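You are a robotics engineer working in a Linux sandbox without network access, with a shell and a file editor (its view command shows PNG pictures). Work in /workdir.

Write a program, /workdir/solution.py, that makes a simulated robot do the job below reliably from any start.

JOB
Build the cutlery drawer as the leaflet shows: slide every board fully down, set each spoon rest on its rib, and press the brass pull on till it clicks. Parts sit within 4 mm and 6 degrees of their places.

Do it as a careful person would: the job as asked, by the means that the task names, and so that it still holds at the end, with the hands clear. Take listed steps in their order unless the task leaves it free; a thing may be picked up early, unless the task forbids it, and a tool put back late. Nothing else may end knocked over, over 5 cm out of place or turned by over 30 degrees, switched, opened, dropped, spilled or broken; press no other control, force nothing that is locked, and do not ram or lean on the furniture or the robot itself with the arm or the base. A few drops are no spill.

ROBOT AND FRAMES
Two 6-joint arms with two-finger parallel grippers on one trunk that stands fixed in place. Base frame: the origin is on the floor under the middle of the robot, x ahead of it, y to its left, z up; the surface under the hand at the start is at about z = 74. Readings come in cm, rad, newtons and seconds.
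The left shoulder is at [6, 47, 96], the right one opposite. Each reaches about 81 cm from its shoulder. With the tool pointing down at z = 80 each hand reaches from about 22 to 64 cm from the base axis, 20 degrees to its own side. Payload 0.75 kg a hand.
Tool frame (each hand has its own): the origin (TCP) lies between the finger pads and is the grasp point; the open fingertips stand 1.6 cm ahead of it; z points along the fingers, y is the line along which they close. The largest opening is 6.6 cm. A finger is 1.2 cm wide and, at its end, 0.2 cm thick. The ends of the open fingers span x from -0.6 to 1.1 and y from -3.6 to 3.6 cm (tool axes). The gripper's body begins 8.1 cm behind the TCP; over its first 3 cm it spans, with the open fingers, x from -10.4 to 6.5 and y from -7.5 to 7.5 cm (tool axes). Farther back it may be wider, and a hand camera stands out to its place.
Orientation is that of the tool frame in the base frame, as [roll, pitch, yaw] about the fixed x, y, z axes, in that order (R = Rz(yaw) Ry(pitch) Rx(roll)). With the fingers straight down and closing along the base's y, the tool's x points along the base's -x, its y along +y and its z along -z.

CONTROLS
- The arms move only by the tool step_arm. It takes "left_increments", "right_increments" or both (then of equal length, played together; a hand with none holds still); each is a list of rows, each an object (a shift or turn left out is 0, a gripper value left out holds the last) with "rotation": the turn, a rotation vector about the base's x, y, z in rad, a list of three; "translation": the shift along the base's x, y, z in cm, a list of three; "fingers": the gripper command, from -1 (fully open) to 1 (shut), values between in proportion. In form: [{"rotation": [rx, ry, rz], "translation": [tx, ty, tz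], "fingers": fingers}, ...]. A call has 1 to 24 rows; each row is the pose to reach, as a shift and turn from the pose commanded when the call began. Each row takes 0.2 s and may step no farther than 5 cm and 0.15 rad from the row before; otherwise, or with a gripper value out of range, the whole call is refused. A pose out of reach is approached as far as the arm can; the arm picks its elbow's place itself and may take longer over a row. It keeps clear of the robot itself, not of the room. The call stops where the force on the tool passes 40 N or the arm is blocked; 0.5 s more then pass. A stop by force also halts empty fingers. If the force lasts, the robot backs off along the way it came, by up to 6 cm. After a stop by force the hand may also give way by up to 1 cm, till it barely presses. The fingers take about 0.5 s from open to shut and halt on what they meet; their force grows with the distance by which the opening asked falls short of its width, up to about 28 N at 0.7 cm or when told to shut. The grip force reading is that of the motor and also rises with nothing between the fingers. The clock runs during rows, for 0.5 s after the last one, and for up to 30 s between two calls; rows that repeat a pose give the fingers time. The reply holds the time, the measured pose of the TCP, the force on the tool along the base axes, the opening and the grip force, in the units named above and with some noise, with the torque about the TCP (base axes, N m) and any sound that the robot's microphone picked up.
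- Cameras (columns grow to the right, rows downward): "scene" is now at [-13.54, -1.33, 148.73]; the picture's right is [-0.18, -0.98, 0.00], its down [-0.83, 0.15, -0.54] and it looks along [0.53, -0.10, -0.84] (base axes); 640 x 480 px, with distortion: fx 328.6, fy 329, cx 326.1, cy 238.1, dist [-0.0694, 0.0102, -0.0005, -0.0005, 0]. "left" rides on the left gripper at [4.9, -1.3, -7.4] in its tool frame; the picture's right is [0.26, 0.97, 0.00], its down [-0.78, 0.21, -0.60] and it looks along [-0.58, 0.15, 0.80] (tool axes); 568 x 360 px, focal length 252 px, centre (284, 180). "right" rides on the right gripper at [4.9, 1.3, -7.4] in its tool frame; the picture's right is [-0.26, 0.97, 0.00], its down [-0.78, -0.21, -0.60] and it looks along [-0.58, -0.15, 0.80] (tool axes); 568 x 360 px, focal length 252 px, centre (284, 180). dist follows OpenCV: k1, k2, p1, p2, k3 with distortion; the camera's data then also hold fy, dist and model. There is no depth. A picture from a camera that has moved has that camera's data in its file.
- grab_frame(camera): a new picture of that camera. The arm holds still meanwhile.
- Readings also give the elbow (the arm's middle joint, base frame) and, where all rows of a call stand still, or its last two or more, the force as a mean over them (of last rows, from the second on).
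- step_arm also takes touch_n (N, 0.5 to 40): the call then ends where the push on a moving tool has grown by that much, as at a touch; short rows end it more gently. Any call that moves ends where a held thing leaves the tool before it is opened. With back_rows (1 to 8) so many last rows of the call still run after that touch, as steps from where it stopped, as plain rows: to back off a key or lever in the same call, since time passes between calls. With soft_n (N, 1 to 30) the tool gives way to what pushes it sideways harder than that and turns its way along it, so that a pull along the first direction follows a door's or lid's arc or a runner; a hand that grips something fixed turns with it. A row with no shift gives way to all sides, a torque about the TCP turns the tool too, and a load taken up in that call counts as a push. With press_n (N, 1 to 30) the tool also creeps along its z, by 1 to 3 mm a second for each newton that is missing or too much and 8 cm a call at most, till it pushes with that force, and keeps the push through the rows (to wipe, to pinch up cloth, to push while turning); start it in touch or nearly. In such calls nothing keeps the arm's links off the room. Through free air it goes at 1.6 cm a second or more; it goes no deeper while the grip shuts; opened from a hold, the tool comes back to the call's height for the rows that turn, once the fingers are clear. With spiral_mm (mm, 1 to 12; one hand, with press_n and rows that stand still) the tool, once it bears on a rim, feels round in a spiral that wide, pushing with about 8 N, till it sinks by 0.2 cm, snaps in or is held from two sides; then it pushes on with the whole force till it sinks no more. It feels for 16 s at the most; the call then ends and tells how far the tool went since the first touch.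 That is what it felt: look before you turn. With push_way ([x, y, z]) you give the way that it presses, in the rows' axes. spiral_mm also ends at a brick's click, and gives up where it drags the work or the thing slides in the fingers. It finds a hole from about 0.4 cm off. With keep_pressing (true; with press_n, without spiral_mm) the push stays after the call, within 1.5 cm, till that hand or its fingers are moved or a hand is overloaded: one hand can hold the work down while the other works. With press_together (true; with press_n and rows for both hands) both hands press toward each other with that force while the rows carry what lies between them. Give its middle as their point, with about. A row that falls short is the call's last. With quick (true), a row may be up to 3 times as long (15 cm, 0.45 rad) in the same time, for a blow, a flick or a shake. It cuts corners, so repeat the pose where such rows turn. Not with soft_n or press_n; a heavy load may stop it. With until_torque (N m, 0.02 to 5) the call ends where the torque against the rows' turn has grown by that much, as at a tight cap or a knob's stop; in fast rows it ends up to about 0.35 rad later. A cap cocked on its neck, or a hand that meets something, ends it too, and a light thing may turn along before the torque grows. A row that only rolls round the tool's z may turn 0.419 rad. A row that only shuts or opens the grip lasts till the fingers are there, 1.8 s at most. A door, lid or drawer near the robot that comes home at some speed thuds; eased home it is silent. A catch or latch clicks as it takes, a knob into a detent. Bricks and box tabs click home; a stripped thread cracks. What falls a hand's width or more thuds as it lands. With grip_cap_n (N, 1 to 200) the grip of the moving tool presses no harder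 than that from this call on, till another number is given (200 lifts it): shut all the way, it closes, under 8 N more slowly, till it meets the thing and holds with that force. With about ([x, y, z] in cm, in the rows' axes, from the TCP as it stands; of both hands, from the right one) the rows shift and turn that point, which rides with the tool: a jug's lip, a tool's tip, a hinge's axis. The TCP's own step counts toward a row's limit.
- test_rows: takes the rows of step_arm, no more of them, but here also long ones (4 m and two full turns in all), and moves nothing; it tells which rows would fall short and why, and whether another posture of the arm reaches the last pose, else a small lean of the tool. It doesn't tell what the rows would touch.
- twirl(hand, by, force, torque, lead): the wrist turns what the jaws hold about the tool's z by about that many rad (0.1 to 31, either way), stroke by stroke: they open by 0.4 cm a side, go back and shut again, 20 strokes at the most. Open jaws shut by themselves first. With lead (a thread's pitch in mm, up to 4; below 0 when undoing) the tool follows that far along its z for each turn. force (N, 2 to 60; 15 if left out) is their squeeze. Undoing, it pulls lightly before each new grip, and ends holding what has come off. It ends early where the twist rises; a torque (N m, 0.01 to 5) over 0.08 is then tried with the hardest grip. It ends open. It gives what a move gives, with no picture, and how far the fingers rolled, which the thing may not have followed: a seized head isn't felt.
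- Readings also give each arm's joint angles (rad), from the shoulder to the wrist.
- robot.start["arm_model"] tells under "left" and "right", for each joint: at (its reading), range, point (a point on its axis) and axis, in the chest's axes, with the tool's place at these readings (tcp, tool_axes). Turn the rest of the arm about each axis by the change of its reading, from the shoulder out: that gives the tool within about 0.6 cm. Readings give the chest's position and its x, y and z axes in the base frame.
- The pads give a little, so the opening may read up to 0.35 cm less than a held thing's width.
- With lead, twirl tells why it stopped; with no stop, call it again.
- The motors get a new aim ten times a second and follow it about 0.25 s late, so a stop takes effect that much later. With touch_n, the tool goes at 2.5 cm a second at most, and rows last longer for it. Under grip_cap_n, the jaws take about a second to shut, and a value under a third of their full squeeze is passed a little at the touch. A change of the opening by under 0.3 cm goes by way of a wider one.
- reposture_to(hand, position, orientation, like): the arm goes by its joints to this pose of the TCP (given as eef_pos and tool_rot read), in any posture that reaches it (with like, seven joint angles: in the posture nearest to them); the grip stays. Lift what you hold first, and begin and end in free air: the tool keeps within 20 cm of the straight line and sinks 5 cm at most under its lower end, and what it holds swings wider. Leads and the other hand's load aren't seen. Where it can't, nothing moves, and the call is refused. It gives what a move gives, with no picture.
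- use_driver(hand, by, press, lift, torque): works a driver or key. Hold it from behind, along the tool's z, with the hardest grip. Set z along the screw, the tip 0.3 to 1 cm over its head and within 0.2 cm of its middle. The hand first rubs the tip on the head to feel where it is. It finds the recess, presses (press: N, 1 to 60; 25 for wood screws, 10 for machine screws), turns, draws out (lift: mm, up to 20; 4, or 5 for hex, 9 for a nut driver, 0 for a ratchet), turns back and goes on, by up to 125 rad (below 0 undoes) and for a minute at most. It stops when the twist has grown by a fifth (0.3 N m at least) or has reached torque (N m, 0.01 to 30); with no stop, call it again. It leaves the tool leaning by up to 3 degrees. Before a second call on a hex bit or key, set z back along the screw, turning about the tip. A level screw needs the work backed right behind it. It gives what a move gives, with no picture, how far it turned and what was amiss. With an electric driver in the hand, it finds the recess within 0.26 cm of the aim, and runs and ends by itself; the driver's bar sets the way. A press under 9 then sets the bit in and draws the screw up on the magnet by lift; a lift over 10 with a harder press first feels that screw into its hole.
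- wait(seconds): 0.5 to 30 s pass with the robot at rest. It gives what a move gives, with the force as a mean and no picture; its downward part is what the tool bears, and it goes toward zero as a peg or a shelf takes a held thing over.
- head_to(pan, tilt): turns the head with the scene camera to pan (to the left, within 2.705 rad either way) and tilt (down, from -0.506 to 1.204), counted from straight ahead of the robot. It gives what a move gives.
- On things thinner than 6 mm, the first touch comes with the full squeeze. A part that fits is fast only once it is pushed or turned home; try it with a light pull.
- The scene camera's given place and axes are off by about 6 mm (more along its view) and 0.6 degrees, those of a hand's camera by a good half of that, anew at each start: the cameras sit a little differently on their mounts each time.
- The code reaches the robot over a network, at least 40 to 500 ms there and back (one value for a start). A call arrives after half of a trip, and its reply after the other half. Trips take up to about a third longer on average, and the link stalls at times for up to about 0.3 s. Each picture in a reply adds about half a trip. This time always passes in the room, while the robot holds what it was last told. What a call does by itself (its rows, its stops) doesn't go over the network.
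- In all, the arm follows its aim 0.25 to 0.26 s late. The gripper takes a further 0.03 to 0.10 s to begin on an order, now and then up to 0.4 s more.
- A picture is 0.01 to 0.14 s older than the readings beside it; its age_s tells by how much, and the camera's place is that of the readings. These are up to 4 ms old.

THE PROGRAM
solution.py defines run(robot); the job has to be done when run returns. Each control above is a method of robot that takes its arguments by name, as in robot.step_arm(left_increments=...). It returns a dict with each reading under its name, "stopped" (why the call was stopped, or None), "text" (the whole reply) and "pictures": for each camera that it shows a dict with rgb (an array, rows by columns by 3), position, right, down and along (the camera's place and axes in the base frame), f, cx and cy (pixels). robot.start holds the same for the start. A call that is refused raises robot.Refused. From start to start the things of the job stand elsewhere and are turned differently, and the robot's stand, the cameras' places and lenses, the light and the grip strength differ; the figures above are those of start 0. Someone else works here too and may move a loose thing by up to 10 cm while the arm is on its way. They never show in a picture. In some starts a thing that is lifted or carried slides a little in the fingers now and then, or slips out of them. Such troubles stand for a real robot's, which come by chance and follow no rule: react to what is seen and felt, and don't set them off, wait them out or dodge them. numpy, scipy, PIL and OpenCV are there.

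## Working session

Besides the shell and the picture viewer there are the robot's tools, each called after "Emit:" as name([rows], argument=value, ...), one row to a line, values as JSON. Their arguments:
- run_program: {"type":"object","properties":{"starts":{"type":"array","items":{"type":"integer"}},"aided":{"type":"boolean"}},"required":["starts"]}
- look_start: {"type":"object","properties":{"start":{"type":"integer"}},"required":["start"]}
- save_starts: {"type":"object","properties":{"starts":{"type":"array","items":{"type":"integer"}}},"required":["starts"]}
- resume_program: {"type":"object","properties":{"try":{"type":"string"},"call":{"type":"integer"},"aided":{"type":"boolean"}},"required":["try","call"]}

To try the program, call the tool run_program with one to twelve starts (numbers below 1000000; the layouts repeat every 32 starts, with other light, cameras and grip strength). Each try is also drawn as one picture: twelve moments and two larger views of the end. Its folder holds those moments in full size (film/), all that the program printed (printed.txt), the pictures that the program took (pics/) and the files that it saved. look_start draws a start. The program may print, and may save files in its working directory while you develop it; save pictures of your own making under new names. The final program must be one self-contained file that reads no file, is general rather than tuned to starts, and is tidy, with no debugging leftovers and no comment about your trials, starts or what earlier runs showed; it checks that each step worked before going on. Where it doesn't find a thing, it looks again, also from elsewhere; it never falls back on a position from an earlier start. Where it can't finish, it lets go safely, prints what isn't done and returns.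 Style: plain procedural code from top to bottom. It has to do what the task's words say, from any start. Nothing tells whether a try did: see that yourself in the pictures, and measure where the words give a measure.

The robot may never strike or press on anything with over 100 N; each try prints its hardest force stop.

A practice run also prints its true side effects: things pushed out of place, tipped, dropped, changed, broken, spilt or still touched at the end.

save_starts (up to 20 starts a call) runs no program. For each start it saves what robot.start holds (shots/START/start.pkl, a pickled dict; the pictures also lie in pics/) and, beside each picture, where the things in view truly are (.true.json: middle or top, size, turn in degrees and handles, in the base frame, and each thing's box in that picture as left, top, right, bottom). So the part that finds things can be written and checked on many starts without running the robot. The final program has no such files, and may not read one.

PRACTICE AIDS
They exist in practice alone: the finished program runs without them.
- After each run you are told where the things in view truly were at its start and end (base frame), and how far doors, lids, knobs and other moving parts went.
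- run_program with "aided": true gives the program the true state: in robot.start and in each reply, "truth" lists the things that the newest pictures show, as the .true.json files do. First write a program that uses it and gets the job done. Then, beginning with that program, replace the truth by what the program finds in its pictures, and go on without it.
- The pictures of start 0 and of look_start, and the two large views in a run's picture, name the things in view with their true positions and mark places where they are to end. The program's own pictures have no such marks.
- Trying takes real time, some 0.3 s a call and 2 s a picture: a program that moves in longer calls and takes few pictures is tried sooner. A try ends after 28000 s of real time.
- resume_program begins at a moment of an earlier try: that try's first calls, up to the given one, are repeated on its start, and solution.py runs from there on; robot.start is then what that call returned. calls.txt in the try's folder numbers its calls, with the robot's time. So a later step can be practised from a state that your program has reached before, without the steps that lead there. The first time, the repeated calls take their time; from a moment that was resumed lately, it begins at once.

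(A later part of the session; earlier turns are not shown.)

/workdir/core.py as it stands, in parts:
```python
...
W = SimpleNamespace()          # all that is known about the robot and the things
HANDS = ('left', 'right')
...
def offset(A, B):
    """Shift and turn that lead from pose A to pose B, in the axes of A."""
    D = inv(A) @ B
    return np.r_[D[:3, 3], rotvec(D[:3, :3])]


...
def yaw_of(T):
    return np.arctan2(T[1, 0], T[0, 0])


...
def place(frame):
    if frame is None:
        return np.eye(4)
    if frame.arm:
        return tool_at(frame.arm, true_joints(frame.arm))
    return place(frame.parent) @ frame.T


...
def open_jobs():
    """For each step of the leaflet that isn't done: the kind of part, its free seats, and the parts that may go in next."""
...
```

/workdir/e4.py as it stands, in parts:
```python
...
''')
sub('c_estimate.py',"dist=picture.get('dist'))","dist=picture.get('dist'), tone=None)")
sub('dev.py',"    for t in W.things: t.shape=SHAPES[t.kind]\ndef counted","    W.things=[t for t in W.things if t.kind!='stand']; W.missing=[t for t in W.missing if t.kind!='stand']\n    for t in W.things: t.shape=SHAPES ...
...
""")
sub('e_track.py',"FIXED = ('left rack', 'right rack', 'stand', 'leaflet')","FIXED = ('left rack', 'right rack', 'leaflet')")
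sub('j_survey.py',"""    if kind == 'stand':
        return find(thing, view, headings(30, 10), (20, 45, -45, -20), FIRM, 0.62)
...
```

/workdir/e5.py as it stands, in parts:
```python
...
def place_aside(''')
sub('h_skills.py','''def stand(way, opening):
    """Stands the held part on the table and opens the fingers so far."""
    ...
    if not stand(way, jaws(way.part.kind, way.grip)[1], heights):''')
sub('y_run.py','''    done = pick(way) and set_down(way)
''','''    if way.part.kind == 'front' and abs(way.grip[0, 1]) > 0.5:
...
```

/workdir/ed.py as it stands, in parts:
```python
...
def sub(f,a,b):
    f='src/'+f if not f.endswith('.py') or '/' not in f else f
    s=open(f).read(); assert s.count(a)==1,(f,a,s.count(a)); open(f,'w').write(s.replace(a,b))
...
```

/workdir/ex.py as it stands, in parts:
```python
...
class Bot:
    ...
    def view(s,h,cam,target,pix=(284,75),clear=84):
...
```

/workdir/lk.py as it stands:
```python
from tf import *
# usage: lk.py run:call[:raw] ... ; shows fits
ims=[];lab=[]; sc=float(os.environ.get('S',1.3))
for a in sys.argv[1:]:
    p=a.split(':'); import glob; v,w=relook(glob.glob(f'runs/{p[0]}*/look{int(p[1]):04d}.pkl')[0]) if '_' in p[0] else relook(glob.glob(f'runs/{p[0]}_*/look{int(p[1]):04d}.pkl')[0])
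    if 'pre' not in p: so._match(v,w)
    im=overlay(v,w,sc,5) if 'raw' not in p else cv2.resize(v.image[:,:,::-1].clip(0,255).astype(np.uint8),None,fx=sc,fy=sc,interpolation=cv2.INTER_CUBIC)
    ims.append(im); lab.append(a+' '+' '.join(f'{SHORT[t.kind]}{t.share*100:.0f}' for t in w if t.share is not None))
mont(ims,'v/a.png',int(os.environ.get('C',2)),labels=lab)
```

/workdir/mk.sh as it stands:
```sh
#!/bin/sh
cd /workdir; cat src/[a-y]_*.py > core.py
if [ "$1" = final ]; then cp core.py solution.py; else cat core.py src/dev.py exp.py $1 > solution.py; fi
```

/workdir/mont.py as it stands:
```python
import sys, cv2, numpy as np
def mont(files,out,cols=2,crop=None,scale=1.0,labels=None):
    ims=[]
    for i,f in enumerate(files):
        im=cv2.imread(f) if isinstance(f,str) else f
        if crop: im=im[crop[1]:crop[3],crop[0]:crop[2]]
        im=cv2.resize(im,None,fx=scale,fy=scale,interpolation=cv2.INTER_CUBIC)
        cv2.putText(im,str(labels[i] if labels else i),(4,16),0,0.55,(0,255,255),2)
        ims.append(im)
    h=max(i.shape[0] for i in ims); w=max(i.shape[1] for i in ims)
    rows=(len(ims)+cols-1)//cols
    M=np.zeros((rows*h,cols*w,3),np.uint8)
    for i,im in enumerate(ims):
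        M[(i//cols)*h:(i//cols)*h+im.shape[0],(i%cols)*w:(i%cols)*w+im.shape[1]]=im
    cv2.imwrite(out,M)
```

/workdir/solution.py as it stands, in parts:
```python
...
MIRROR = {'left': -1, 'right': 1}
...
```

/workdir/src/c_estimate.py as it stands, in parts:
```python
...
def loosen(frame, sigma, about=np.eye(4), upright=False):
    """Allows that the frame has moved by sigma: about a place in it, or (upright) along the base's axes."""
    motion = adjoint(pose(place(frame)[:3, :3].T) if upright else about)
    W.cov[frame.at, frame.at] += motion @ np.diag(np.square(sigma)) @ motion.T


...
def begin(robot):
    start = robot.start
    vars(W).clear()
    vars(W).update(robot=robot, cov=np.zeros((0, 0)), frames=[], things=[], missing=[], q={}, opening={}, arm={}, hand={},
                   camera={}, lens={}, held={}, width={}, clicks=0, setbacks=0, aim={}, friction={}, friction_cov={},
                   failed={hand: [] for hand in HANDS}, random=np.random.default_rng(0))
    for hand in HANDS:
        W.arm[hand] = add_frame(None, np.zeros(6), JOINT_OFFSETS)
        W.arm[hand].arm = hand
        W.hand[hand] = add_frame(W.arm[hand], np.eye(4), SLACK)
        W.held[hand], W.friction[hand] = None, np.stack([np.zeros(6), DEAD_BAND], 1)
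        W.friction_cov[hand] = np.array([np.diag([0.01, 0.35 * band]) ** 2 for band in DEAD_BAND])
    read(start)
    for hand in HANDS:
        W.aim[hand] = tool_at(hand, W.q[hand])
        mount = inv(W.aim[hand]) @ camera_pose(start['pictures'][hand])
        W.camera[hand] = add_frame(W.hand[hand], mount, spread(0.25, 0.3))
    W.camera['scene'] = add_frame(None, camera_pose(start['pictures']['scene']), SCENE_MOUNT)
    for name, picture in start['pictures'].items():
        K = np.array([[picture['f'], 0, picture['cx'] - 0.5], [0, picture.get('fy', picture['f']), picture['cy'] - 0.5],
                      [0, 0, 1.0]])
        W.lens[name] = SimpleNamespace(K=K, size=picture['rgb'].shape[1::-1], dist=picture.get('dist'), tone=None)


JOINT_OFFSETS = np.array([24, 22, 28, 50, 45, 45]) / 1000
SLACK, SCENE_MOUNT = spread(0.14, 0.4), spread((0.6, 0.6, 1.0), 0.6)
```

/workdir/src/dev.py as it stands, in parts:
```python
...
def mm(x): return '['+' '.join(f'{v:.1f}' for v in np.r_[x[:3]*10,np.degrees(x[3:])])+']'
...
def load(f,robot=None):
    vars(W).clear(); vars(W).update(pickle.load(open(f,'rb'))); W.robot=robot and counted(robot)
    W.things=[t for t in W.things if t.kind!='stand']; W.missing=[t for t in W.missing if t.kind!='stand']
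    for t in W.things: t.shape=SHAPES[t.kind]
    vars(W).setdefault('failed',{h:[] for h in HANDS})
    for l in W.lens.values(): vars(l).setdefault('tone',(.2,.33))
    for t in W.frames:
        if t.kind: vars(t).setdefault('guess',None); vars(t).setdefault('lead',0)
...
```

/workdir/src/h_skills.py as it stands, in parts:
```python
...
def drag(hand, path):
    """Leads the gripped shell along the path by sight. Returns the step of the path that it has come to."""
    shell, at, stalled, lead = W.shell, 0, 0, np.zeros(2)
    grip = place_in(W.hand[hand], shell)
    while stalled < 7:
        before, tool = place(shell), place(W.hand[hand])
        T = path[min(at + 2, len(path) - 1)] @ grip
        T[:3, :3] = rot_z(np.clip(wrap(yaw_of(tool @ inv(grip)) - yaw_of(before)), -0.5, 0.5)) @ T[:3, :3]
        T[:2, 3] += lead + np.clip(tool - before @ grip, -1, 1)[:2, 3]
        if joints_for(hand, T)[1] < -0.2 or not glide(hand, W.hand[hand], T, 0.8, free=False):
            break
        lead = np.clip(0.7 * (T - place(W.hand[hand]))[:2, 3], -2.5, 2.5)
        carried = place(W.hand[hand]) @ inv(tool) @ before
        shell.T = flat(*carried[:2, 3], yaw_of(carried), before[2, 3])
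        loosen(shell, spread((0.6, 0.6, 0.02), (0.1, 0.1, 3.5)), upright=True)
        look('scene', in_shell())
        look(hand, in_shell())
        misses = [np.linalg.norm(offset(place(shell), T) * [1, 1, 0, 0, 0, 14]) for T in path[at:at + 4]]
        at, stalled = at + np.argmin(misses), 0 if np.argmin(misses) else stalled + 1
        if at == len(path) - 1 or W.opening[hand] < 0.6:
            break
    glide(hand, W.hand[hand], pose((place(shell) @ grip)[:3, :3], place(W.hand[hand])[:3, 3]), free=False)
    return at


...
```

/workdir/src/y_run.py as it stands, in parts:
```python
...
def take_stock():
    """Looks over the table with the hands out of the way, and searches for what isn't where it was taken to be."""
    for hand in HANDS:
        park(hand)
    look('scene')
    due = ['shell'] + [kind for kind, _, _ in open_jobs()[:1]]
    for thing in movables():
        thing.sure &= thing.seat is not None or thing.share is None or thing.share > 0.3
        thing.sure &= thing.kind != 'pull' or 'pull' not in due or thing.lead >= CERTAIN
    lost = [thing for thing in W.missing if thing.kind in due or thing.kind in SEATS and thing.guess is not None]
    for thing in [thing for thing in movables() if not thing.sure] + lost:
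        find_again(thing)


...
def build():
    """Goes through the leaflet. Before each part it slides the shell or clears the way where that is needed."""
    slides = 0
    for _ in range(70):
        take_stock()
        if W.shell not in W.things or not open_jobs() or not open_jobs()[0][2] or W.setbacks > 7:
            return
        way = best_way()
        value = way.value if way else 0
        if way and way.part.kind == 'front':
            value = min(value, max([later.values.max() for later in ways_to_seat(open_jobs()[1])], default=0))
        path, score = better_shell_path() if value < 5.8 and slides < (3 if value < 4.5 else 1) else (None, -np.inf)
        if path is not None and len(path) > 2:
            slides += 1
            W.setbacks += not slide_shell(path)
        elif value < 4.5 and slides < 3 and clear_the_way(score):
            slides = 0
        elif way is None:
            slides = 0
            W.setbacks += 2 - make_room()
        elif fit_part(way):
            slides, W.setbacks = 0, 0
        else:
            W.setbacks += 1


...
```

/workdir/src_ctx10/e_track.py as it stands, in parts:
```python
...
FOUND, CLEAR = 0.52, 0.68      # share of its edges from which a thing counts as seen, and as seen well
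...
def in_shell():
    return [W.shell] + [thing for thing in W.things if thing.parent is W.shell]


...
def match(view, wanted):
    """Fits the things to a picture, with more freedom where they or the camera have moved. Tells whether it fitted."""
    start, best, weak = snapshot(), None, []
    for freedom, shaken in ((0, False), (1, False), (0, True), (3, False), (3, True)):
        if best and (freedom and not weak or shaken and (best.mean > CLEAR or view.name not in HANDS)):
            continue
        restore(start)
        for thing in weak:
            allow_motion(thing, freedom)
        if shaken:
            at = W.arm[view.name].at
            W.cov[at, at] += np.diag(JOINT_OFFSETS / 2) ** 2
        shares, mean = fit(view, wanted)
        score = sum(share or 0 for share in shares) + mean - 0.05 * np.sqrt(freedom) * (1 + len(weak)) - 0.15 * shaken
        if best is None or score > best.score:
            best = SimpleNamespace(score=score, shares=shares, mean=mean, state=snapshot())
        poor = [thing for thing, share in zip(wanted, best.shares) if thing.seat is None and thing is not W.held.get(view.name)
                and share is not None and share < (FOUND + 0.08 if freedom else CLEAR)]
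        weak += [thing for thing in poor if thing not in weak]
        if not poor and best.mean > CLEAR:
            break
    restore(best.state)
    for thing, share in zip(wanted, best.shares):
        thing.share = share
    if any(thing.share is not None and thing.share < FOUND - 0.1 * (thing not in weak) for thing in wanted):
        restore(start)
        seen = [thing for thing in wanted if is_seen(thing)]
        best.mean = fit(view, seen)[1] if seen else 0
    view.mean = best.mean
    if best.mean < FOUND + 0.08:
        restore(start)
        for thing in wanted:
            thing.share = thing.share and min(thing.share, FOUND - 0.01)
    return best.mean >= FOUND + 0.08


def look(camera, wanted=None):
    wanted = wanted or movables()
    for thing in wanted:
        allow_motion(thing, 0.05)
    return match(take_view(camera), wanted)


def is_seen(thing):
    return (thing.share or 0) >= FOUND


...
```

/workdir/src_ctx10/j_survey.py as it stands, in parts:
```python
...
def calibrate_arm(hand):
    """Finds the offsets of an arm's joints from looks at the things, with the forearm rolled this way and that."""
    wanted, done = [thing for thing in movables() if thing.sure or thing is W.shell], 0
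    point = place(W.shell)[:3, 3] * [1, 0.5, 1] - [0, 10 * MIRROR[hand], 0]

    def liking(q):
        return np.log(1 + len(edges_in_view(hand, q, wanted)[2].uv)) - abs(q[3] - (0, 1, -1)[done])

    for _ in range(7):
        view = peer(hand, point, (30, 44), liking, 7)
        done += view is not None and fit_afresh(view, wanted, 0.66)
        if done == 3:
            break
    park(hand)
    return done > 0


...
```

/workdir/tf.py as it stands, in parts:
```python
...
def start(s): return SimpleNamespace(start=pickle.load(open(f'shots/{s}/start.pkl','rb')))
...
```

View /workdir/v/a.png

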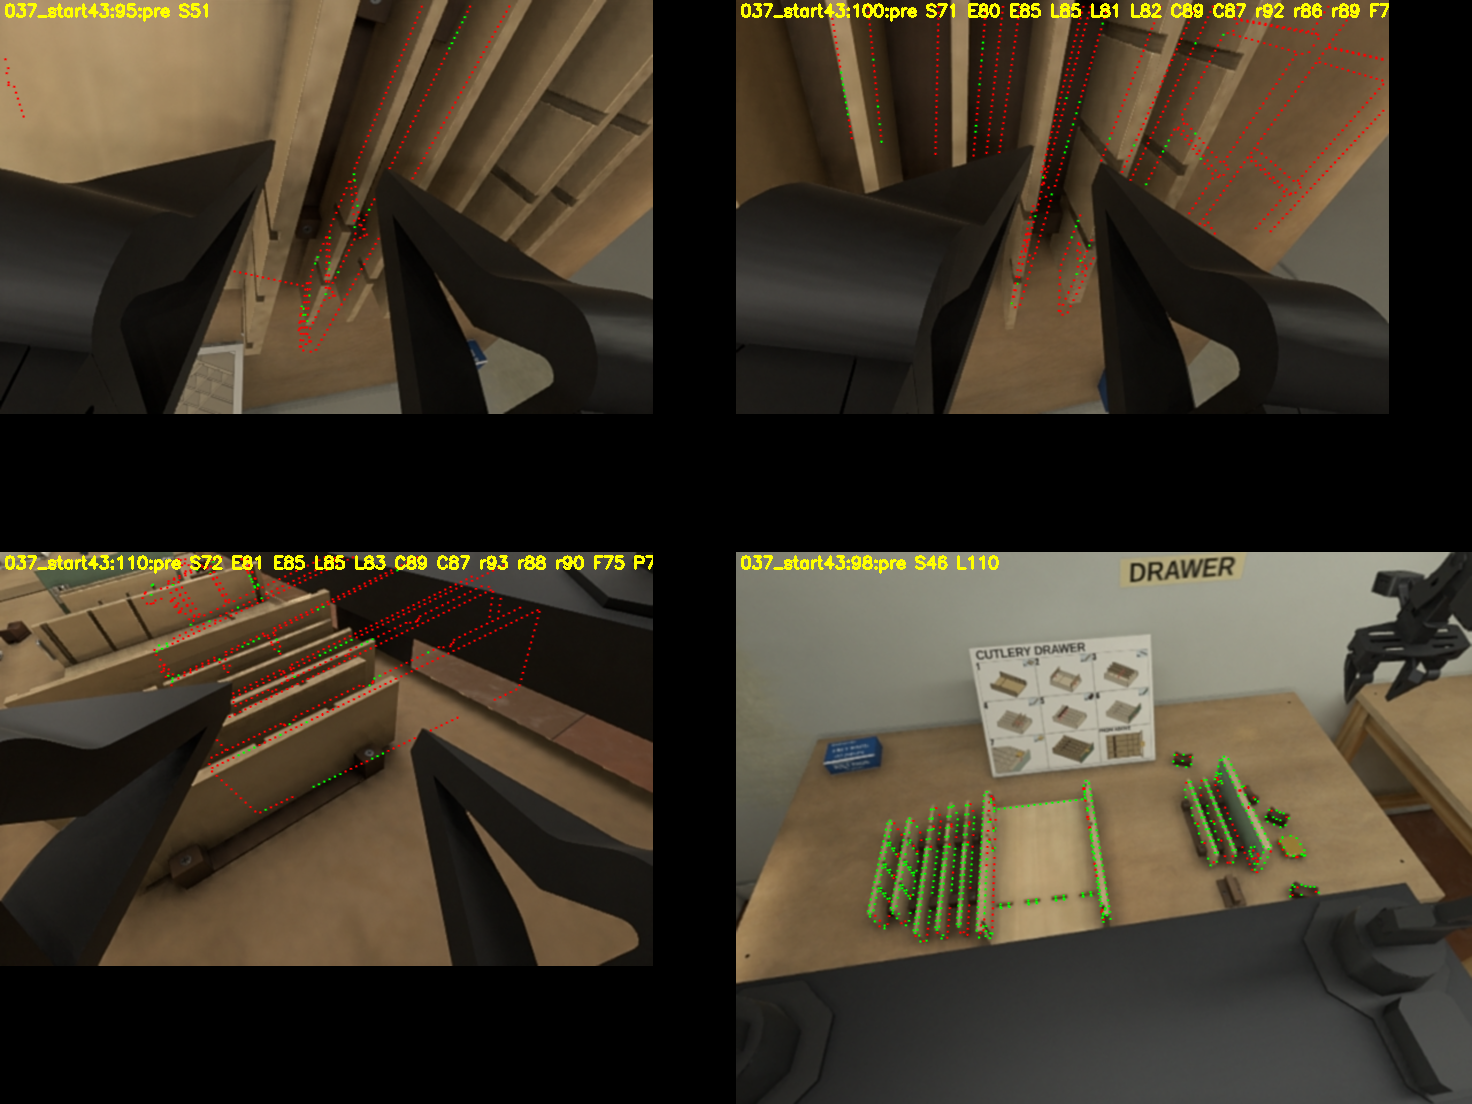

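```bash
cd /workdir && cat tf.py; cat > t112.py <<'E'
from tf import *
import glob
for f in sorted(glob.glob('runs/037_start43/look0*.pkl')):
    n=int(f[-8:-4])
    if 60<=n<=112:
        load(f); print(n,W.camera_name,(W.arm['left'].T*1000).round(0),mm(offset(np.eye(4),W.hand['left'].T)),place(W.shell)[:3,3].round(1),np.degrees(yaw_of(place(W.shell))).round(1),(np.sqrt(np.diag(W.cov)[W.arm['left'].at])*1000).round(0))
E
python t112.py; rm -f v/a.png; S=1.15 C=2 python lk.py 037_start43:67 037_start43:70 037_start43:76 037_start43:82
```

```text
from solution import *
import solution as so
from mont import mont
def start(s): return SimpleNamespace(start=pickle.load(open(f'shots/{s}/start.pkl','rb')))
if __name__=='__main__':
  ims=[]
  for s in (0,23):
    r=start(s); begin(r)
    for h in HANDS:
        v=make_view(h,r.start['pictures'][h]['rgb']); m0=W.camera[h].T.copy(); t=time.time()
        print(s,h,fit(v,[W.hand[h]]),W.camera[h].T[:3,3]-m0[:3,3],time.time()-t); ims.append(overlay(v,[W.hand[h]],1.4))
  mont(ims,'v/a.png',2)
62 right [-11.  -7.   8.  10.  12. -55.] [0.0 0.0 0.0 0.0 0.0 0.0] [41.3 -6.7 74. ] 18.9 [3. 5. 5. 4. 5. 6.]
65 scene [-11.  -7.   7.  10.  12. -54.] [0.0 0.0 0.0 0.0 0.0 0.0] [41.3 -6.8 74. ] 18.9 [3. 5. 5. 4. 5. 6.]
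67 left [-11.  -7.   8.  10.  12. -55.] [0.0 0.0 0.0 0.0 0.0 0.0] [41.3 -6.8 74. ] 18.9 [3. 5. 5. 4. 5. 6.]
70 left [-10.  -7.   8.  11.  11. -54.] [0.7 -0.3 -0.0 0.1 0.0 -0.1] [41.3 -6.8 74. ] 18.9 [2. 4. 5. 3. 4. 6.]
75 scene [-10.  -8.   8.  11.  12. -54.] [0.6 -0.2 -0.1 0.0 -0.0 -0.0] [41.2 -5.1 74. ] 9.7 [2. 4. 5. 3. 4. 6.]
76 left [-10.  -8.   8.  11.  12. -54.] [0.6 -0.1 -0.1 0.0 -0.0 -0.0] [41.4 -4.8 74. ] 11.7 [2. 4. 5. 3. 4. 6.]
78 scene [-31. -19.  23.  28. -39. -84.] [0.7 1.1 -0.0 0.5 -0.0 0.1] [41.6 -2.  74. ] 5.1 [ 5.  6. 10.  8. 10. 11.]
79 left [-31. -19.  22.  28. -38. -83.] [0.7 1.1 -0.0 0.5 -0.0 0.1] [41.5 -2.5 74. ] 4.4 [ 5.  6. 10.  8. 10. 11.]
81 scene [-33. -18.  14. 103. -99. -89.] [0.5 0.9 0.1 0.6 -0.0 0.1] [41.6 -1.5 74. ] 4.7 [12.  8. 15.  9. 12. 24.]
82 left [ -33.  -22.   22.  102. -100.  -99.] [0.7 1.1 0.1 0.6 -0.1 0.1] [40.7 -0.4 74. ] 2.7 [ 9.  8. 14.  9. 12. 23.]
84 scene [ -37.  -28.   13.  185. -185. -105.] [0.6 1.0 0.2 0.7 -0.1 0.1] [41.4 -1.2 74. ] 4.9 [13. 10. 18. 15. 15. 31.]
85 left [ -48.  -41.   38.  191. -184. -129.] [0.8 1.4 0.1 0.8 -0.1 0.1] [40.2  1.6 74. ] 1.7 [10.  9. 17. 14. 15. 29.]
87 scene [ -48.  -41.   38.  191. -184. -129.] [0.6 1.1 0.0 0.6 -0.1 0.1] [40.6  3.5 74. ] -0.4 [10.  9. 17. 14. 15. 29.]
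88 left [ -48.  -41.   38.  192. -185. -129.] [0.6 1.1 0.0 0.6 -0.1 0.1] [40.1  3.3 74. ] -1.3 [10.  9. 17. 14. 15. 29.]
90 scene [ -48.  -41.   38.  192. -185. -129.] [0.4 0.7 0.0 0.4 -0.1 0.0] [38.6  5.5 74. ] -0.1 [10.  9. 17. 14. 15. 29.]
91 left [ -48.  -40.   39.  193. -188. -130.] [0.4 0.7 0.0 0.4 -0.1 0.0] [38.6  5.5 74. ] -0.5 [10.  9. 17. 14. 15. 29.]
95 left [ -48.  -40.   39.  193. -188. -130.] [0.1 0.2 0.0 0.1 -0.0 0.0] [38.6  5.5 74. ] -0.5 [10.  9. 17. 14. 15. 29.]
98 scene [ -48.  -40.   39.  193. -188. -130.] [0.0 0.0 0.0 0.0 -0.0 0.0] [38.6  5.5 74. ] -0.5 [10.  9. 17. 14. 15. 29.]
100 left [ -48.  -40.   39.  194. -189. -131.] [0.0 0.0 0.0 0.0 -0.0 0.0] [38.7  5.4 74. ] -1.0 [10.  9. 17. 14. 15. 29.]
104 scene [ -48.  -40.   39.  194. -189. -131.] [0.0 0.0 0.0 0.0 -0.0 0.0] [38.7  5.4 74. ] -1.0 [10.  9. 17. 14. 15. 29.]
107 scene [ -48.  -40.   39.  194. -190. -131.] [0.0 0.0 0.0 0.0 -0.0 0.0] [38.7  5.4 74. ] -1.1 [10.  9. 17. 14. 15. 29.]
110 left [ -48.  -40.   39.  195. -190. -131.] [0.0 0.0 0.0 0.0 -0.0 0.0] [38.7  5.4 74. ] -1.1 [10.  9. 17. 14. 15. 29.]
112 left [ -48.  -40.   39.  195. -190. -131.] [0.0 0.0 0.0 0.0 -0.0 0.0] [38.7  5.4 74. ] -1.1 [10.  9. 17. 14. 15. 29.]
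```

View /workdir/v/a.png

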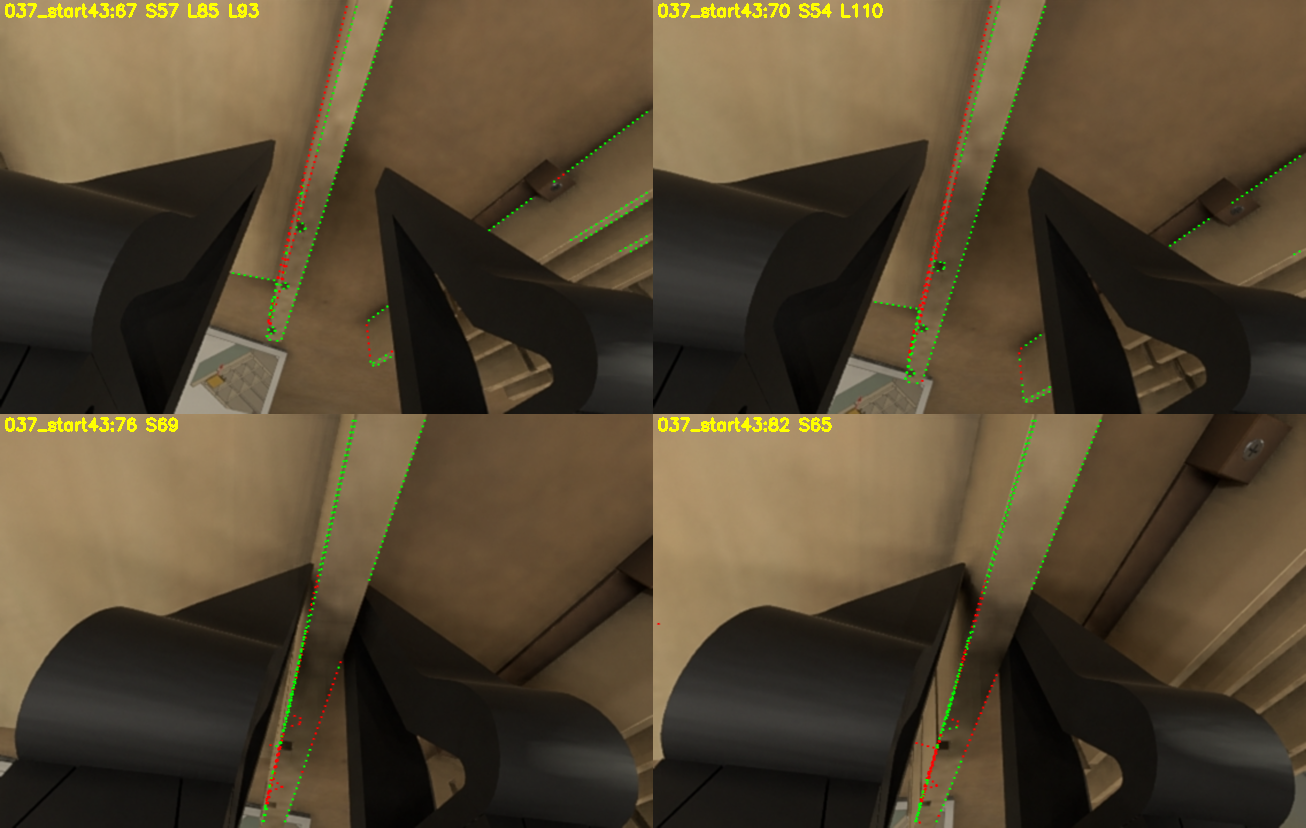

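```bash
cd /workdir && cat > t113.py <<'E'
from tf import *
import glob
for d in sorted(glob.glob('runs/03[234]_start*')):
    cks=glob.glob(d+'/ck_*.pkl')
    if not os.path.exists(d+'/ck_s.pkl'): continue
    try:
        load(d+'/ck_s.pkl'); h0={h:W.arm[h].T.copy() for h in HANDS}; m={h:np.zeros(6) for h in HANDS}
        for f in cks:
            w=pickle.load(open(f,'rb'))
            for h in HANDS: m[h]=np.maximum(m[h],np.abs(w['arm'][h].T-h0[h]))
        end=[l for l in open(d+'/log.txt') if 'END' in l]
        print(d[5:],*[(m[h]*1000).round(0).astype(int) for h in HANDS],end[-1].strip()[-30:] if end else '')
    except Exception as e: print(d,e)
E
python t113.py; sed -n 150,291p src/d_vision.py
```

```text
032_start104 [  3  55  33   7 101  80] [37 14 17  8  6 19] ('front', [0]), ('pull', [0])]
032_start106 [3 3 7 8 5 9] [ 3  7  9  9  8 10] [2645] END []
032_start111 [3 6 4 3 6 2] [2 3 1 1 2 3] [1802] END []
032_start114 [2 7 7 5 8 5] [1 4 3 1 2 2] ('front', [0]), ('pull', [0])]
032_start115 [1 3 4 1 3 2] [2 5 3 2 2 4] [1904] END []
032_start119 [1 4 7 1 3 2] [2 1 0 0 0 1] ('front', [0]), ('pull', [0])]
032_start121 [3 2 5 4 3 3] [2 5 7 3 4 8] [2406] END []
032_start126 [1 3 2 2 1 2] [0 3 6 3 6 1] [2587] END []
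032_start36 [ 4  5  6  6  9 11] [3 2 1 1 1 1] [1965] END []
032_start8 [ 2  3  7 18  3 24] [2 6 3 1 6 8] ('front', [0]), ('pull', [0])]
032_start98 [1 2 8 1 4 4] [1 2 1 1 1 2] [1922] END []
032_start99 [1 3 2 4 3 2] [1 2 1 1 1 1] [1713] END []
033_start133 [2 3 4 2 3 4] [1 2 2 1 3 1] [1625] END []
033_start134 [0 4 3 1 5 2] [5 2 4 8 2 8] [1776] END []
033_start136 [2 6 6 3 2 5] [1 4 4 1 1 2] ('front', [0]), ('pull', [0])]
033_start137 [2 4 3 1 3 4] [2 2 3 1 1 1] [1975] END []
033_start140 [ 6 20 31  9 13  6] [1 1 2 1 1 2] [2616] END []
033_start145 [2 3 3 2 3 2] [ 2  9 10  3  4  2] ('front', [0]), ('pull', [0])]
033_start146 [2 1 2 2 2 4] [0 0 1 1 0 1] ('front', [0]), ('pull', [0])]
033_start149 [3 8 7 1 6 6] [1 5 4 5 4 2] [1707] END []
033_start151 [0 0 1 0 0 2] [0 0 1 0 0 0] ('front', [0]), ('pull', [0])]
033_start154 [0 2 3 1 2 1] [1 4 6 1 4 1] ('front', [0]), ('pull', [0])]
033_start155 [3 2 3 6 5 5] [3 7 8 4 2 4] [2150] END []
033_start157 [2 4 5 2 6 4] [3 3 4 2 4 3] [1932] END []
034_start167 [ 8  4  7  7  6 16] [1 4 5 2 2 4] [1826] END []
034_start171 [1 4 5 2 4 2] [6 3 5 6 5 4] [1816] END []
034_start173 [1 8 8 2 6 7] [2 1 5 6 3 4] ('front', [0]), ('pull', [0])]
034_start174 [ 2  3 17  6 11 12] [7 6 5 2 3 8] [1858] END []
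034_start176 [2 3 2 3 2 2] [1 5 6 1 7 2] [1854] END []
034_start180 [5 2 2 2 3 6] [2 5 5 1 1 2] [1889] END []
034_start182 [2 4 2 2 5 6] [0 1 3 1 2 3] [2089] END []
034_start183 [2 2 2 3 1 6] [ 4  1  2 14  2 10] [1727] END []
034_start184 [4 9 7 4 3 7] [4 1 4 1 3 3] [1748] END []
034_start186 [2 4 3 2 4 1] [ 2  7 10  5  5  9] ('front', [0]), ('pull', [0])]
034_start188 [2 1 4 1 3 4] [3 6 5 2 6 3] [1625] END []
034_start191 [3 2 5 1 3 3] [ 3  9 13 10  5  8] [2013] END []
    uv, c = project(view, ends)
    span = uv[:, 1] - uv[:, 0]
    length = np.linalg.norm(span, axis=1)
    count = np.where(length > 3, np.maximum(1, (length - 2) // gap), 0).astype(int)
    e = np.repeat(np.arange(len(k)), count)
    s = (np.arange(len(e)) - np.repeat(np.cumsum(count) - count, count) + 0.5) / count[e]
    in_space = s / c[e, 1, 2] / (s / c[e, 1, 2] + (1 - s) / c[e, 0, 2])
    points, uv = ends[e, 0] + in_space[:, None] * (ends[e, 1] - ends[e, 0]), uv[e, 0] + s[:, None] * span[e]
    far = np.linalg.norm(points - eye, axis=1)
    i = np.flatnonzero(cast(scene, eye, pixel_rays(view, uv))[0] > far - 0.03)
    e, tangent = e[i], span[e[i]] / length[e[i], None]
    normal, body = tangent[:, ::-1] * [-1, 1], owner[k[e]]
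    beside = cast(scene, eye, pixel_rays(view, np.vstack([uv[i] - 1.5 * normal, uv[i] + 1.5 * normal])))
    distance, material, light, who = [x.reshape(2, -1) for x in beside]
    sign = np.where((material == STEEL).any(0), 0, np.log(light[1] / light[0]))
    sign = np.where(np.isin(material, (BRASS, GREEN)).any(0) & (sign != 0), np.where(material[0] == material[1], 0.1, 1), sign)
    keep = ((distance > far[i] - 0.6) | (who == body)).all(0) & ~((material == ROBOT) & (who != body)).any(0)
    samples = dict(points=points[i], uv=uv[i], normal=normal, tangent=tangent, body=body, edge=k[e], sign=sign,
                   half=np.minimum(gap, length[e] / count[e] - 1) / 2, material=material.T, far=far[i])
    return SimpleNamespace(**{name: values[keep] for name, values in samples.items()})


def edge_profiles(view, S, reach):
    """Strength of the edges met at each pixel step along each sample's normal, and their place between pixels."""
    line = S.uv[:, None] + np.arange(-reach - 2, reach + 3)[:, None] * S.normal[:, None]
    colour = 0
    for k in (-0.75, -0.25, 0.25, 0.75):
        at = (line + (k * S.half[:, None] * S.tangent)[:, None]).astype(np.float32)
        colour = colour + cv2.remap(view.image, at[..., 0], at[..., 1], cv2.INTER_LINEAR, None, cv2.BORDER_REPLICATE) / 4
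    slope, grey = (colour[:, 2:] - colour[:, :-2]) / 2, colour.mean(2)
    size = np.sqrt((slope ** 2).mean(2))
    before, middle, after = size[:, :-2], size[:, 1:-1], size[:, 2:]
    peak = (middle >= after) & (middle > before)
    fraction = np.where(peak, (after - before) / (2 * np.maximum(2 * middle - after - before, 1e-6)), 0)
    contrast = 3 * middle / ((grey[:, 4:] + grey[:, :-4]) / 2 + 15)
    agrees = np.sign(slope[:, 1:-1].mean(2)) * S.sign[:, None]
    worth = np.where(np.abs(S.sign)[:, None] < 0.15, 0.6, np.where(agrees > 0, 1, np.where(agrees > -0.3, 0.4, 0.05)))
    for material in (BRASS, GREEN):
        i = np.flatnonzero((S.material == material).any(1))
        if len(i):
            like = cv2.remap(view.like[..., material], *line[i].astype(np.float32).transpose(2, 0, 1), cv2.INTER_LINEAR)
            like, inside = np.stack([like[:, :-4], like[:, 4:]]), (S.material[i] == material).T[..., None]
            worth[i] = 0.2 + 0.8 * np.clip(2 * np.where(inside, like, 1).min(0) - 1.4 * np.where(inside, 0, like).max(0), 0, 1)
    return np.where(peak, worth * contrast ** 2 / (contrast ** 2 + 0.005), 0), fraction


def attraction(strength, fraction, width):
    """For each half-pixel place on each normal: the score there, and the place of the edge that draws it."""
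    steps = strength.shape[1]
    best = np.argsort(-strength, 1)[:, :max(3, steps // 4)]
    heights = np.take_along_axis(strength, best, 1).astype(np.float32)
    peaks = (best + np.take_along_axis(fraction, best, 1)).astype(np.float32)
    x = np.arange(2 * steps - 1, dtype=np.float32) / 2
    score = np.zeros((len(best), len(x)), np.float32)
    aim = np.zeros_like(score)
    for height, peak in zip(heights.T[:, :, None], peaks.T[:, :, None]):
        value = height / (1 + ((x - peak) / width) ** 2) ** 2
        aim, score = np.where(value > score, peak, aim), np.maximum(value, score)
    return score, aim - steps // 2


def sample_twists(view, S):
    """How far each sample moves along its normal (pixels) for a twist of its body."""
    c, n = project(view, S.points)[1], S.normal * view.K[[0, 1], [0, 1]]
    g = np.c_[n / c[:, 2:], -(n * c[:, :2]).sum(1) / c[:, 2] ** 2] @ view.T[:3, :3].T
    return np.c_[g, np.cross(S.points, g)]


def sample_jacobian(view, scene, S):
    G, J, camera = sample_twists(view, S), np.zeros((len(S.uv), len(W.cov))), twist(W.camera[view.name])
    for n in np.unique(S.body):
        J[S.body == n] = G[S.body == n] @ (twist(scene[n][0]) - camera)
    return J


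def sample_weights(view, S, scores):
    """The samples of one edge share most of their error."""
    together = np.bincount(S.edge, scores)[S.edge]
    return scores / (0.12 + together * (0.06 + (0.015 * view.K[0, 0] / S.far) ** 2))


def align(J, now, profiles, widths, tries):
    """Best of several robust fits; the unknowns are in standard deviations and now is how far they have moved."""
    size, reach, rows = J.shape[1], profiles[0].shape[1] // 2, np.arange(len(J))
    outer = (J[:, :, None] * J[:, None]).reshape(len(J), -1)
    X = W.random.normal(size=(tries, size)) * W.random.uniform(0.3, 1.4, (tries, 1)) - now
    X[0] = 0
    for width in widths:
        (score, aim), trust = attraction(*profiles, width), 1 / (1 + width ** 2)
        for _ in range(3):
            moved = X.astype(np.float32) @ J.T
            at = np.clip(np.round(2 * (moved + reach)).astype(int), 0, 4 * reach)
            weight = score[rows, at] * (np.abs(moved) <= reach)
            curvature = trust * (weight @ outer).reshape(-1, size, size) + np.eye(size)
            pull = trust * (weight * (aim[rows, at] - moved)) @ J - now - X
            X = X + np.linalg.solve(curvature, pull[..., None])[..., 0]
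        order = np.argsort(((X + now) ** 2).sum(1) - weight.sum(1))[:max(1, len(X) * 2 // 3)]
        X = X[order]
    return X[0]


def fit(view, wanted):
    """Corrects the estimate till the edges of the wanted frames lie on those in the picture.

    Returns for each of them the share of its edges that was found (None if too little of it is in view),
    and a mean of these."""
    root = np.linalg.cholesky((W.cov + W.cov.T) / 2 + 1e-11 * np.eye(len(W.cov)))
    moved, reach = np.zeros(len(root)), None
    for stage in ('coarse', 'medium', 'fine', 'last'):
        view.T, scene = place(W.camera[view.name]), bodies()
        S = edge_samples(view, scene, wanted, 4.0 if stage in ('fine', 'last') or len(wanted) < 2 else 7.0)
        if len(S.uv) < 6:
            return [None] * len(wanted), 0
        J = sample_jacobian(view, scene, S) @ root
        if stage == 'last':
            break
        values, vectors = np.linalg.eigh(J.T @ J)
        basis = vectors[:, -int(np.clip((values > 0.05).sum(), 1, 18)):]
        if reach is None:
            reach = int(np.clip(3 * np.percentile(np.linalg.norm(J, axis=1), 90) + 2, 3, 60))
            tries = 1 if reach < 5 else 40 if reach < 12 else 150 if reach < 35 else 300
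        else:
            reach, tries = min(reach, 8 if stage == 'medium' else 4), 1
        widths = [w for w in (17, 12, 8, 5, 3, 2, 1.3) if w <= max(reach / 2.5, 2)]
        step = align((J @ basis).astype(np.float32), basis.T @ moved, edge_profiles(view, S, reach), widths, tries)
        step = basis @ (step + basis.T @ moved) - moved
        correct(root @ step)
        moved += step
    profiles = edge_profiles(view, S, 3)
    score, aim = (table[:, 6] for table in attraction(*profiles, 1.3))
    weights = sample_weights(view, S, score * score.clip(0, 0.4) / 0.4)
    narrowed = np.linalg.inv(J.T @ (J * weights[:, None]) + np.eye(len(root)))
    step = narrowed @ (J.T @ (weights * aim) - moved)
    correct(root @ step)
    W.cov, view.T, view.surprise = root @ narrowed @ root.T, place(W.camera[view.name]), np.linalg.norm(moved + step)
    score = attraction(*profiles, 1.3 if view.name == 'scene' else 2.2)[0][:, 6]
    expected = np.where(np.abs(S.sign) > 0.25, 1.0, np.where(S.sign == 0, 0.4, 0.3))
    owned = np.array([np.isin(S.body, [n for n, body in enumerate(scene) if body[0] is frame]) for frame in wanted])
    found, due, view.found = owned @ score, owned @ expected + 1e-6, score.sum()
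    return [a / b if b > 4 else None for a, b in zip(found, due)], np.average(found / due, weights=np.sqrt(due))
```

```bash
cd /workdir && for d in runs/03[234]_start*; do grep -H -E "STOP.*(left the|slip|leaves|held)|SOUND.*thud" $d/log.txt | cut -c1-170 | head -3; done 2>/dev/null | head -40; grep -h "STOP" runs/03[34]_start*/log.txt | sed 's/\[[0-9]*\] //; s/[0-9.]\+/N/g' | cut -c1-90 | sort | uniq -c | sort -rn | head
```

```text
runs/032_start8/log.txt:[2865] STOP stopped in row 13 (right hand): the held thing left the tool; the commanded pose is now the measured one []
runs/033_start136/log.txt:[409] STOP stopped in row 10 (left hand): the held thing left the tool; the commanded pose is now the measured one []
runs/034_start182/log.txt:[1964] STOP stopped in row 15 (right hand): the held thing left the tool; the commanded pose is now the measured one []
runs/034_start186/log.txt:[593] STOP stopped in row 8 (left hand): the held thing left the tool; the commanded pose is now the measured one []
runs/034_start186/log.txt:[1919] STOP stopped in row 10 (right hand): the held thing left the tool; the commanded pose is now the measured one []
runs/034_start188/log.txt:[594] STOP stopped in row 6 (left hand): the held thing left the tool; the commanded pose is now the measured one []
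     51 STOP None ["right hand out of reach, approached as far as the arm can: row N (row N: the a
      3 STOP stopped in row N (left hand): the held thing left the tool; the commanded pose is now
      2 STOP stopped in row N (right hand): the held thing left the tool; the commanded pose is no
      2 STOP None ["left hand out of reach, approached as far as the arm can: row N (row N: the ar
      1 STOP stopped in row N (left hand): the force on the tool passed its limit at N N (the read
```

```bash
cd /workdir && for x in 032_start8:2865 033_start136:409 034_start182:1964 034_start186:593 034_start186:1919 034_start188:594; do d=${x%:*}; t=${x#*:}; echo == $d; grep -v "look#" runs/$d/log.txt | awk -F'[][]' -v t=$t '$2>=t-40 && $2<=t+75' | cut -c1-130 | head -14; done
```

```text
== 032_start8
[2826] STOP stopped in row 10 (right hand): the force on the tool passed its limit at 43 N (the readings are from after the stop);
[2831] press right    -> None cpu 0.0
[2838] poke front    -> None cpu 0.8
[2838] SITS False [0.1 0.2 2.5 -0.3 0.9 -0.2] 0.87 true in shell [17.81  0.1   4.5 ] tilt 1 est [17.89  0.05  4.55]
[2838] make_sure  -> False cpu 7.7
[2838] CHECKPOINT 11f4 call 1269
[2854] WAY front right 0 [ 0.   0.  -1.   3.   0.   7.2] 7.9 real 3300
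[2865] STOP stopped in row 13 (right hand): the held thing left the tool; the commanded pose is now the measured one []
[2868] pick  -> False cpu 0.9
[2873] get_rid_of  -> None cpu 0.0
[2873] CHECKPOINT 11f5 call 1286
[2884]   find scene front 0.71/0.02 True [ 43. -27.] -96,120,-6,-162°
[2896]   find right front 0.62/0.03 False [ 43. -27.] 
[2896] inspect front -> False cpu 4.9
== 033_start136
[387] slide_shell  -> True cpu 10.5
[387] SHELL [40. -5.] -58 goal [40. -5.] -58
[396] WAY end board left 0 [ 0.   0.  -1.  -1.7  0.   4.2] 6.9 real 532
[409] STOP stopped in row 10 (left hand): the held thing left the tool; the commanded pose is now the measured one []
[412] pick  -> False cpu 0.6
[416] get_rid_of  -> None cpu 0.0
[416] CHECKPOINT 1f0 call 199
[424]   find scene end board 0.73/0.02 True [50. 32.] 8,-2,-2,-0°
[437]   find left end board 0.69/0.12 True [44. 25.] -52,-72,-10,-46°
[437] inspect end board -> True cpu 3.6
[437] find_again end board -> True cpu 6.4
[437] better_shell_path -> tuple cpu 0.5
[437] way_aside spoon rest -> SimpleNamespace cpu 6.0
[437] way_aside spoon rest -> SimpleNamespace cpu 0.9
== 034_start182
[1934]  bring<g x -5.1 y -8.6 -7.6 z 80.6 77.7 roll -0.4 inhand 0.0 sh 0.98 [-3.0, -1.5, -2.2]
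[1948]  view_afresh<bring x 2.3 y -7.5 -8.1 z 40.5 43.4 roll -0.1 inhand 0.1 sh 0.81 [5.2, 4.1, -2.9]
[1948] bring  -> True cpu 4.8
[1954]  hover<put_in x -1.5 y -9.4 -8.2 z 42.5 42.5 roll -0.3 inhand 0.1 sh 0.82 [-2.3, -2.6, -3.3]
[1958]  put_front<put_in x 0.8 y 0.5 -0.6 z 40.5 39.5 roll -0.1 inhand 0.3 sh 0.83 [5.9, 4.0, -3.5]
[1964] STOP stopped in row 15 (right hand): the held thing left the tool; the commanded pose is now the measured one []
[1968]  sink<put_front x -0.5 y 2.2 -0.7 z 3.4 0.9 roll 0.7 inhand 0.3 sh 0.78 [-1.2, 0.0, 0.3]
[1971]  put_front<put_in x -0.3 y -0.1 -0.5 z 1.6 1.6 roll 0.3 inhand -0.2 sh 0.80 [-5.7, -3.5, -1.9]
[1971] put_in  -> True cpu 2.3
[1978] leave  -> None cpu 0.0
[1982] SITS True [-0.1 1.1 0.3 2.3 -0.2 0.2] 0.81 true in shell [17.95  0.1   4.3 ] tilt 3 est [17.99 -0.03  4.34]
[1982] make_sure  -> True cpu 2.0
[1982] CHECKPOINT 12 call 895
[1997] WAY pull right 0 [-0.16  0.   -0.99  0.   -1.    2.18] 6.9 real 2046
== 034_start186
[554]  slide_down<put_board x -0.5 y 1.1 -0.1 z 38.5 38.6 roll 0.0 inhand 10.6 sh 0.90 [0.3, -1.3, -2.2]
[558]  slide_down<put_board x -0.6 y -0.4 -0.1 z 8.2 5.7 roll -0.3 inhand 10.9 sh 0.67 [-1.8, 2.8, -1.4]
[560] put_in  -> True cpu 1.4
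[566] leave  -> None cpu 0.0
[566] SITS True [-0.3 0.0 -0.8 -0.1 -0.2 -0.2] 0.85 true in shell [-15.99   0.01   3.91] tilt 0 est [-15.96  -0.03   3.89]
[566] make_sure  -> True cpu 0.8
[566] CHECKPOINT 2 call 274
[578] WAY long divider left 1 [ 0.16  0.   -0.99  0.    0.    3.38] 6.9 real 738
[593] pick  -> True cpu 0.3
[593] STOP stopped in row 8 (left hand): the held thing left the tool; the commanded pose is now the measured one []
[595] bring  -> False cpu 0.1
[599] empty left -> None cpu 0.0
[599] empty right -> None cpu 0.0
[599] CHECKPOINT 2f0 call 291
== 034_start186
[1896] slide_shell  -> True cpu 8.7
[1896] SHELL [44.  0.] 177 goal [44.  0.] 177
[1902] WAY front right 0 [ 0.   0.  -1.   0.   0.   7.2] 7.0 real 2208
[1919] pick  -> True cpu 1.4
[1919] STOP stopped in row 10 (right hand): the held thing left the tool; the commanded pose is now the measured one []
[1922] bring  -> False cpu 0.2
[1922] empty left -> None cpu 0.0
[1926] empty right -> None cpu 0.0
[1926] CHECKPOINT 11f0 call 1050
[1932]   find scene front 0.88/0.04 True [ 59. -27.] -4,4,6,-0°
[1945]   find right front 1.00/0.12 True [ 59. -27.] -9,7,7,-0°
[1945] inspect front -> True cpu 6.4
[1945] find_again front -> True cpu 10.8
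[1945] better_shell_path -> tuple cpu 0.4
== 034_start188
[556] leave  -> None cpu 0.0
[564] SITS True [0.3 -0.2 -0.7 -0.5 -0.2 0.0] 0.86 true in shell [-0.3  -0.05  3.3 ] tilt 0 est [-0.37 -0.05  3.25]
[564] make_sure  -> True cpu 2.0
[564] CHECKPOINT 4 call 273
[581] WAY long divider left 2 [-0.31  0.   -0.95  7.    0.    3.32] 5.8 real 706
[594] pick  -> True cpu 0.3
[594] STOP stopped in row 6 (left hand): the held thing left the tool; the commanded pose is now the measured one []
[596] bring  -> False cpu 0.3
[600] empty left -> None cpu 0.0
[600] empty right -> None cpu 0.0
[600] CHECKPOINT 4f0 call 292
[604]   find scene long divider 0.83/0.05 True [41. 22.] 14,8,-7,2°
[613]   find left long divider 0.77/0.05 True [41. 21.] 16,-1,7,1°
[624]   find left long divider 0.87/0.12 True [42. 21.] 21,3,10,-1°
```

```bash
cd /workdir && cp -r src src_ctx11 && cat > e6.py <<'E'
from ed import *
sub('e_track.py',"""        if shaken:
            at = W.arm[view.name].at
            W.cov[at, at] += np.diag(JOINT_OFFSETS / 2) ** 2
""","""        if shaken:
            at = W.arm[view.name].at
            W.cov[at, at] += np.diag(JOINT_OFFSETS / 6) ** 2
            loosen(W.hand[view.name], 3 * SLACK)
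""")
sub('e_track.py',"""    view.mean = best.mean
    if best.mean""","""    view.mean = best.mean
    W.mismatches[view.name] = (W.mismatches[view.name] + 1) * (best.mean < FOUND + 0.08)
    if best.mean""")
sub('c_estimate.py',"failed={hand: [] for hand in HANDS}, random","failed={hand: [] for hand in HANDS}, mismatches=dict.fromkeys(start['pictures'], 0), random")
sub('j_survey.py',"""    point = place(W.shell)[:3, 3] * [1, 0.5, 1] - [0, 10 * MIRROR[hand], 0]
""","""    point, arm = place(W.shell)[:3, 3] * [1, 0.5, 1] - [0, 10 * MIRROR[hand], 0], W.arm[hand]
    arm.T, W.cov[arm.at], W.cov[:, arm.at], W.mismatches[hand] = np.zeros(6), 0, 0, 0
    W.cov[arm.at, arm.at] = np.diag(JOINT_OFFSETS ** 2)
""")
sub('y_run.py',"""    look('scene')
    due =""","""    look('scene')
    for hand in HANDS:
        if W.mismatches[hand] > 3 and W.shell in W.things and is_seen(W.shell):
            calibrate_arm(hand)
    due =""")
sub('h_skills.py',"""        look('scene', in_shell())
        look(hand, in_shell())
        misses""","""        loosen(W.hand[hand], 2 * SLACK)
        look('scene', in_shell())
        look(hand, in_shell())
        misses""")
sub('dev.py',"vars(W).setdefault('failed',{h:[] for h in HANDS})","vars(W).setdefault('failed',{h:[] for h in HANDS}); vars(W).setdefault('mismatches',dict(left=0,right=0,scene=0))")
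E
python e6.py; ./mk.sh; grep -n "mismatches" solution.py | cut -c1-160; for d in runs/034_start*; do awk '/look#/{c=$3; if($NF=="REJECT"){n[c]++; if(n[c]>m[c])m[c]=n[c]} else n[c]=0} END{printf "%s L%d R%d S%d | ", FILENAME, m["left"],m["right"],m["scene"]}' $d/log.txt | sed 's/runs.034_start//; s/.log.txt//'; done
```

```text
459:                   failed={hand: [] for hand in HANDS}, mismatches=dict.fromkeys(start['pictures'], 0), random=np.random.default_rng(0))
842:    W.mismatches[view.name] = (W.mismatches[view.name] + 1) * (best.mean < FOUND + 0.08)
2349:    arm.T, W.cov[arm.at], W.cov[:, arm.at], W.mismatches[hand] = np.zeros(6), 0, 0, 0
2475:        if W.mismatches[hand] > 3 and W.shell in W.things and is_seen(W.shell):
2651:    vars(W).setdefault('failed',{h:[] for h in HANDS}); vars(W).setdefault('mismatches',dict(left=0,right=0,scene=0))
167 L0 R0 S0 | 171 L0 R1 S2 | 173 L0 R0 S0 | 174 L1 R2 S0 | 176 L0 R1 S0 | 180 L2 R0 S0 | 182 L1 R1 S0 | 183 L0 R1 S0 | 184 L0 R3 S0 | 186 L2 R2 S0 | 188 L1 R0 S2 | 191 L2 R1 S0 | 
```

```bash
cd /workdir && cat > e6.py <<'E'
from ed import *
sub('y_run.py',"""        if W.shell not in W.things or not open_jobs() or not open_jobs()[0][2] or W.setbacks > 7:
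            return
""","""        if not open_jobs() or W.setbacks > 7:
            return
        if W.shell not in W.things or not open_jobs()[0][2]:
            W.setbacks += 4
            continue
""")
E
python e6.py; ./mk.sh; (time OMP_NUM_THREADS=1 timeout 500 python sim.py 32 45) 2>&1 | tail -12
```

```text
32 OK El6.9 <24:40,-4,-25> El6.9 Ll6.9 Ll6.6 Ll5.9 Cr6.8 Cr5.1 rr7.0 rr7.0 rr6.1 aside(r) <8:40,-11,-20> rr7.3 Fr6.5 Pr6.5 31s
45 OK El6.9 <24:43,-5,151> El6.9 Ll6.4 Ll6.3 <11:38,-8,106> Ll6.4 Cr6.8 Cr5.3 rr7.0 rr7.0 rr7.0 rr5.7 <13:44,-9,151> Fr6.9 Pr7.0 26s

real	0m58.183s
user	0m52.442s
sys	0m4.849s
```

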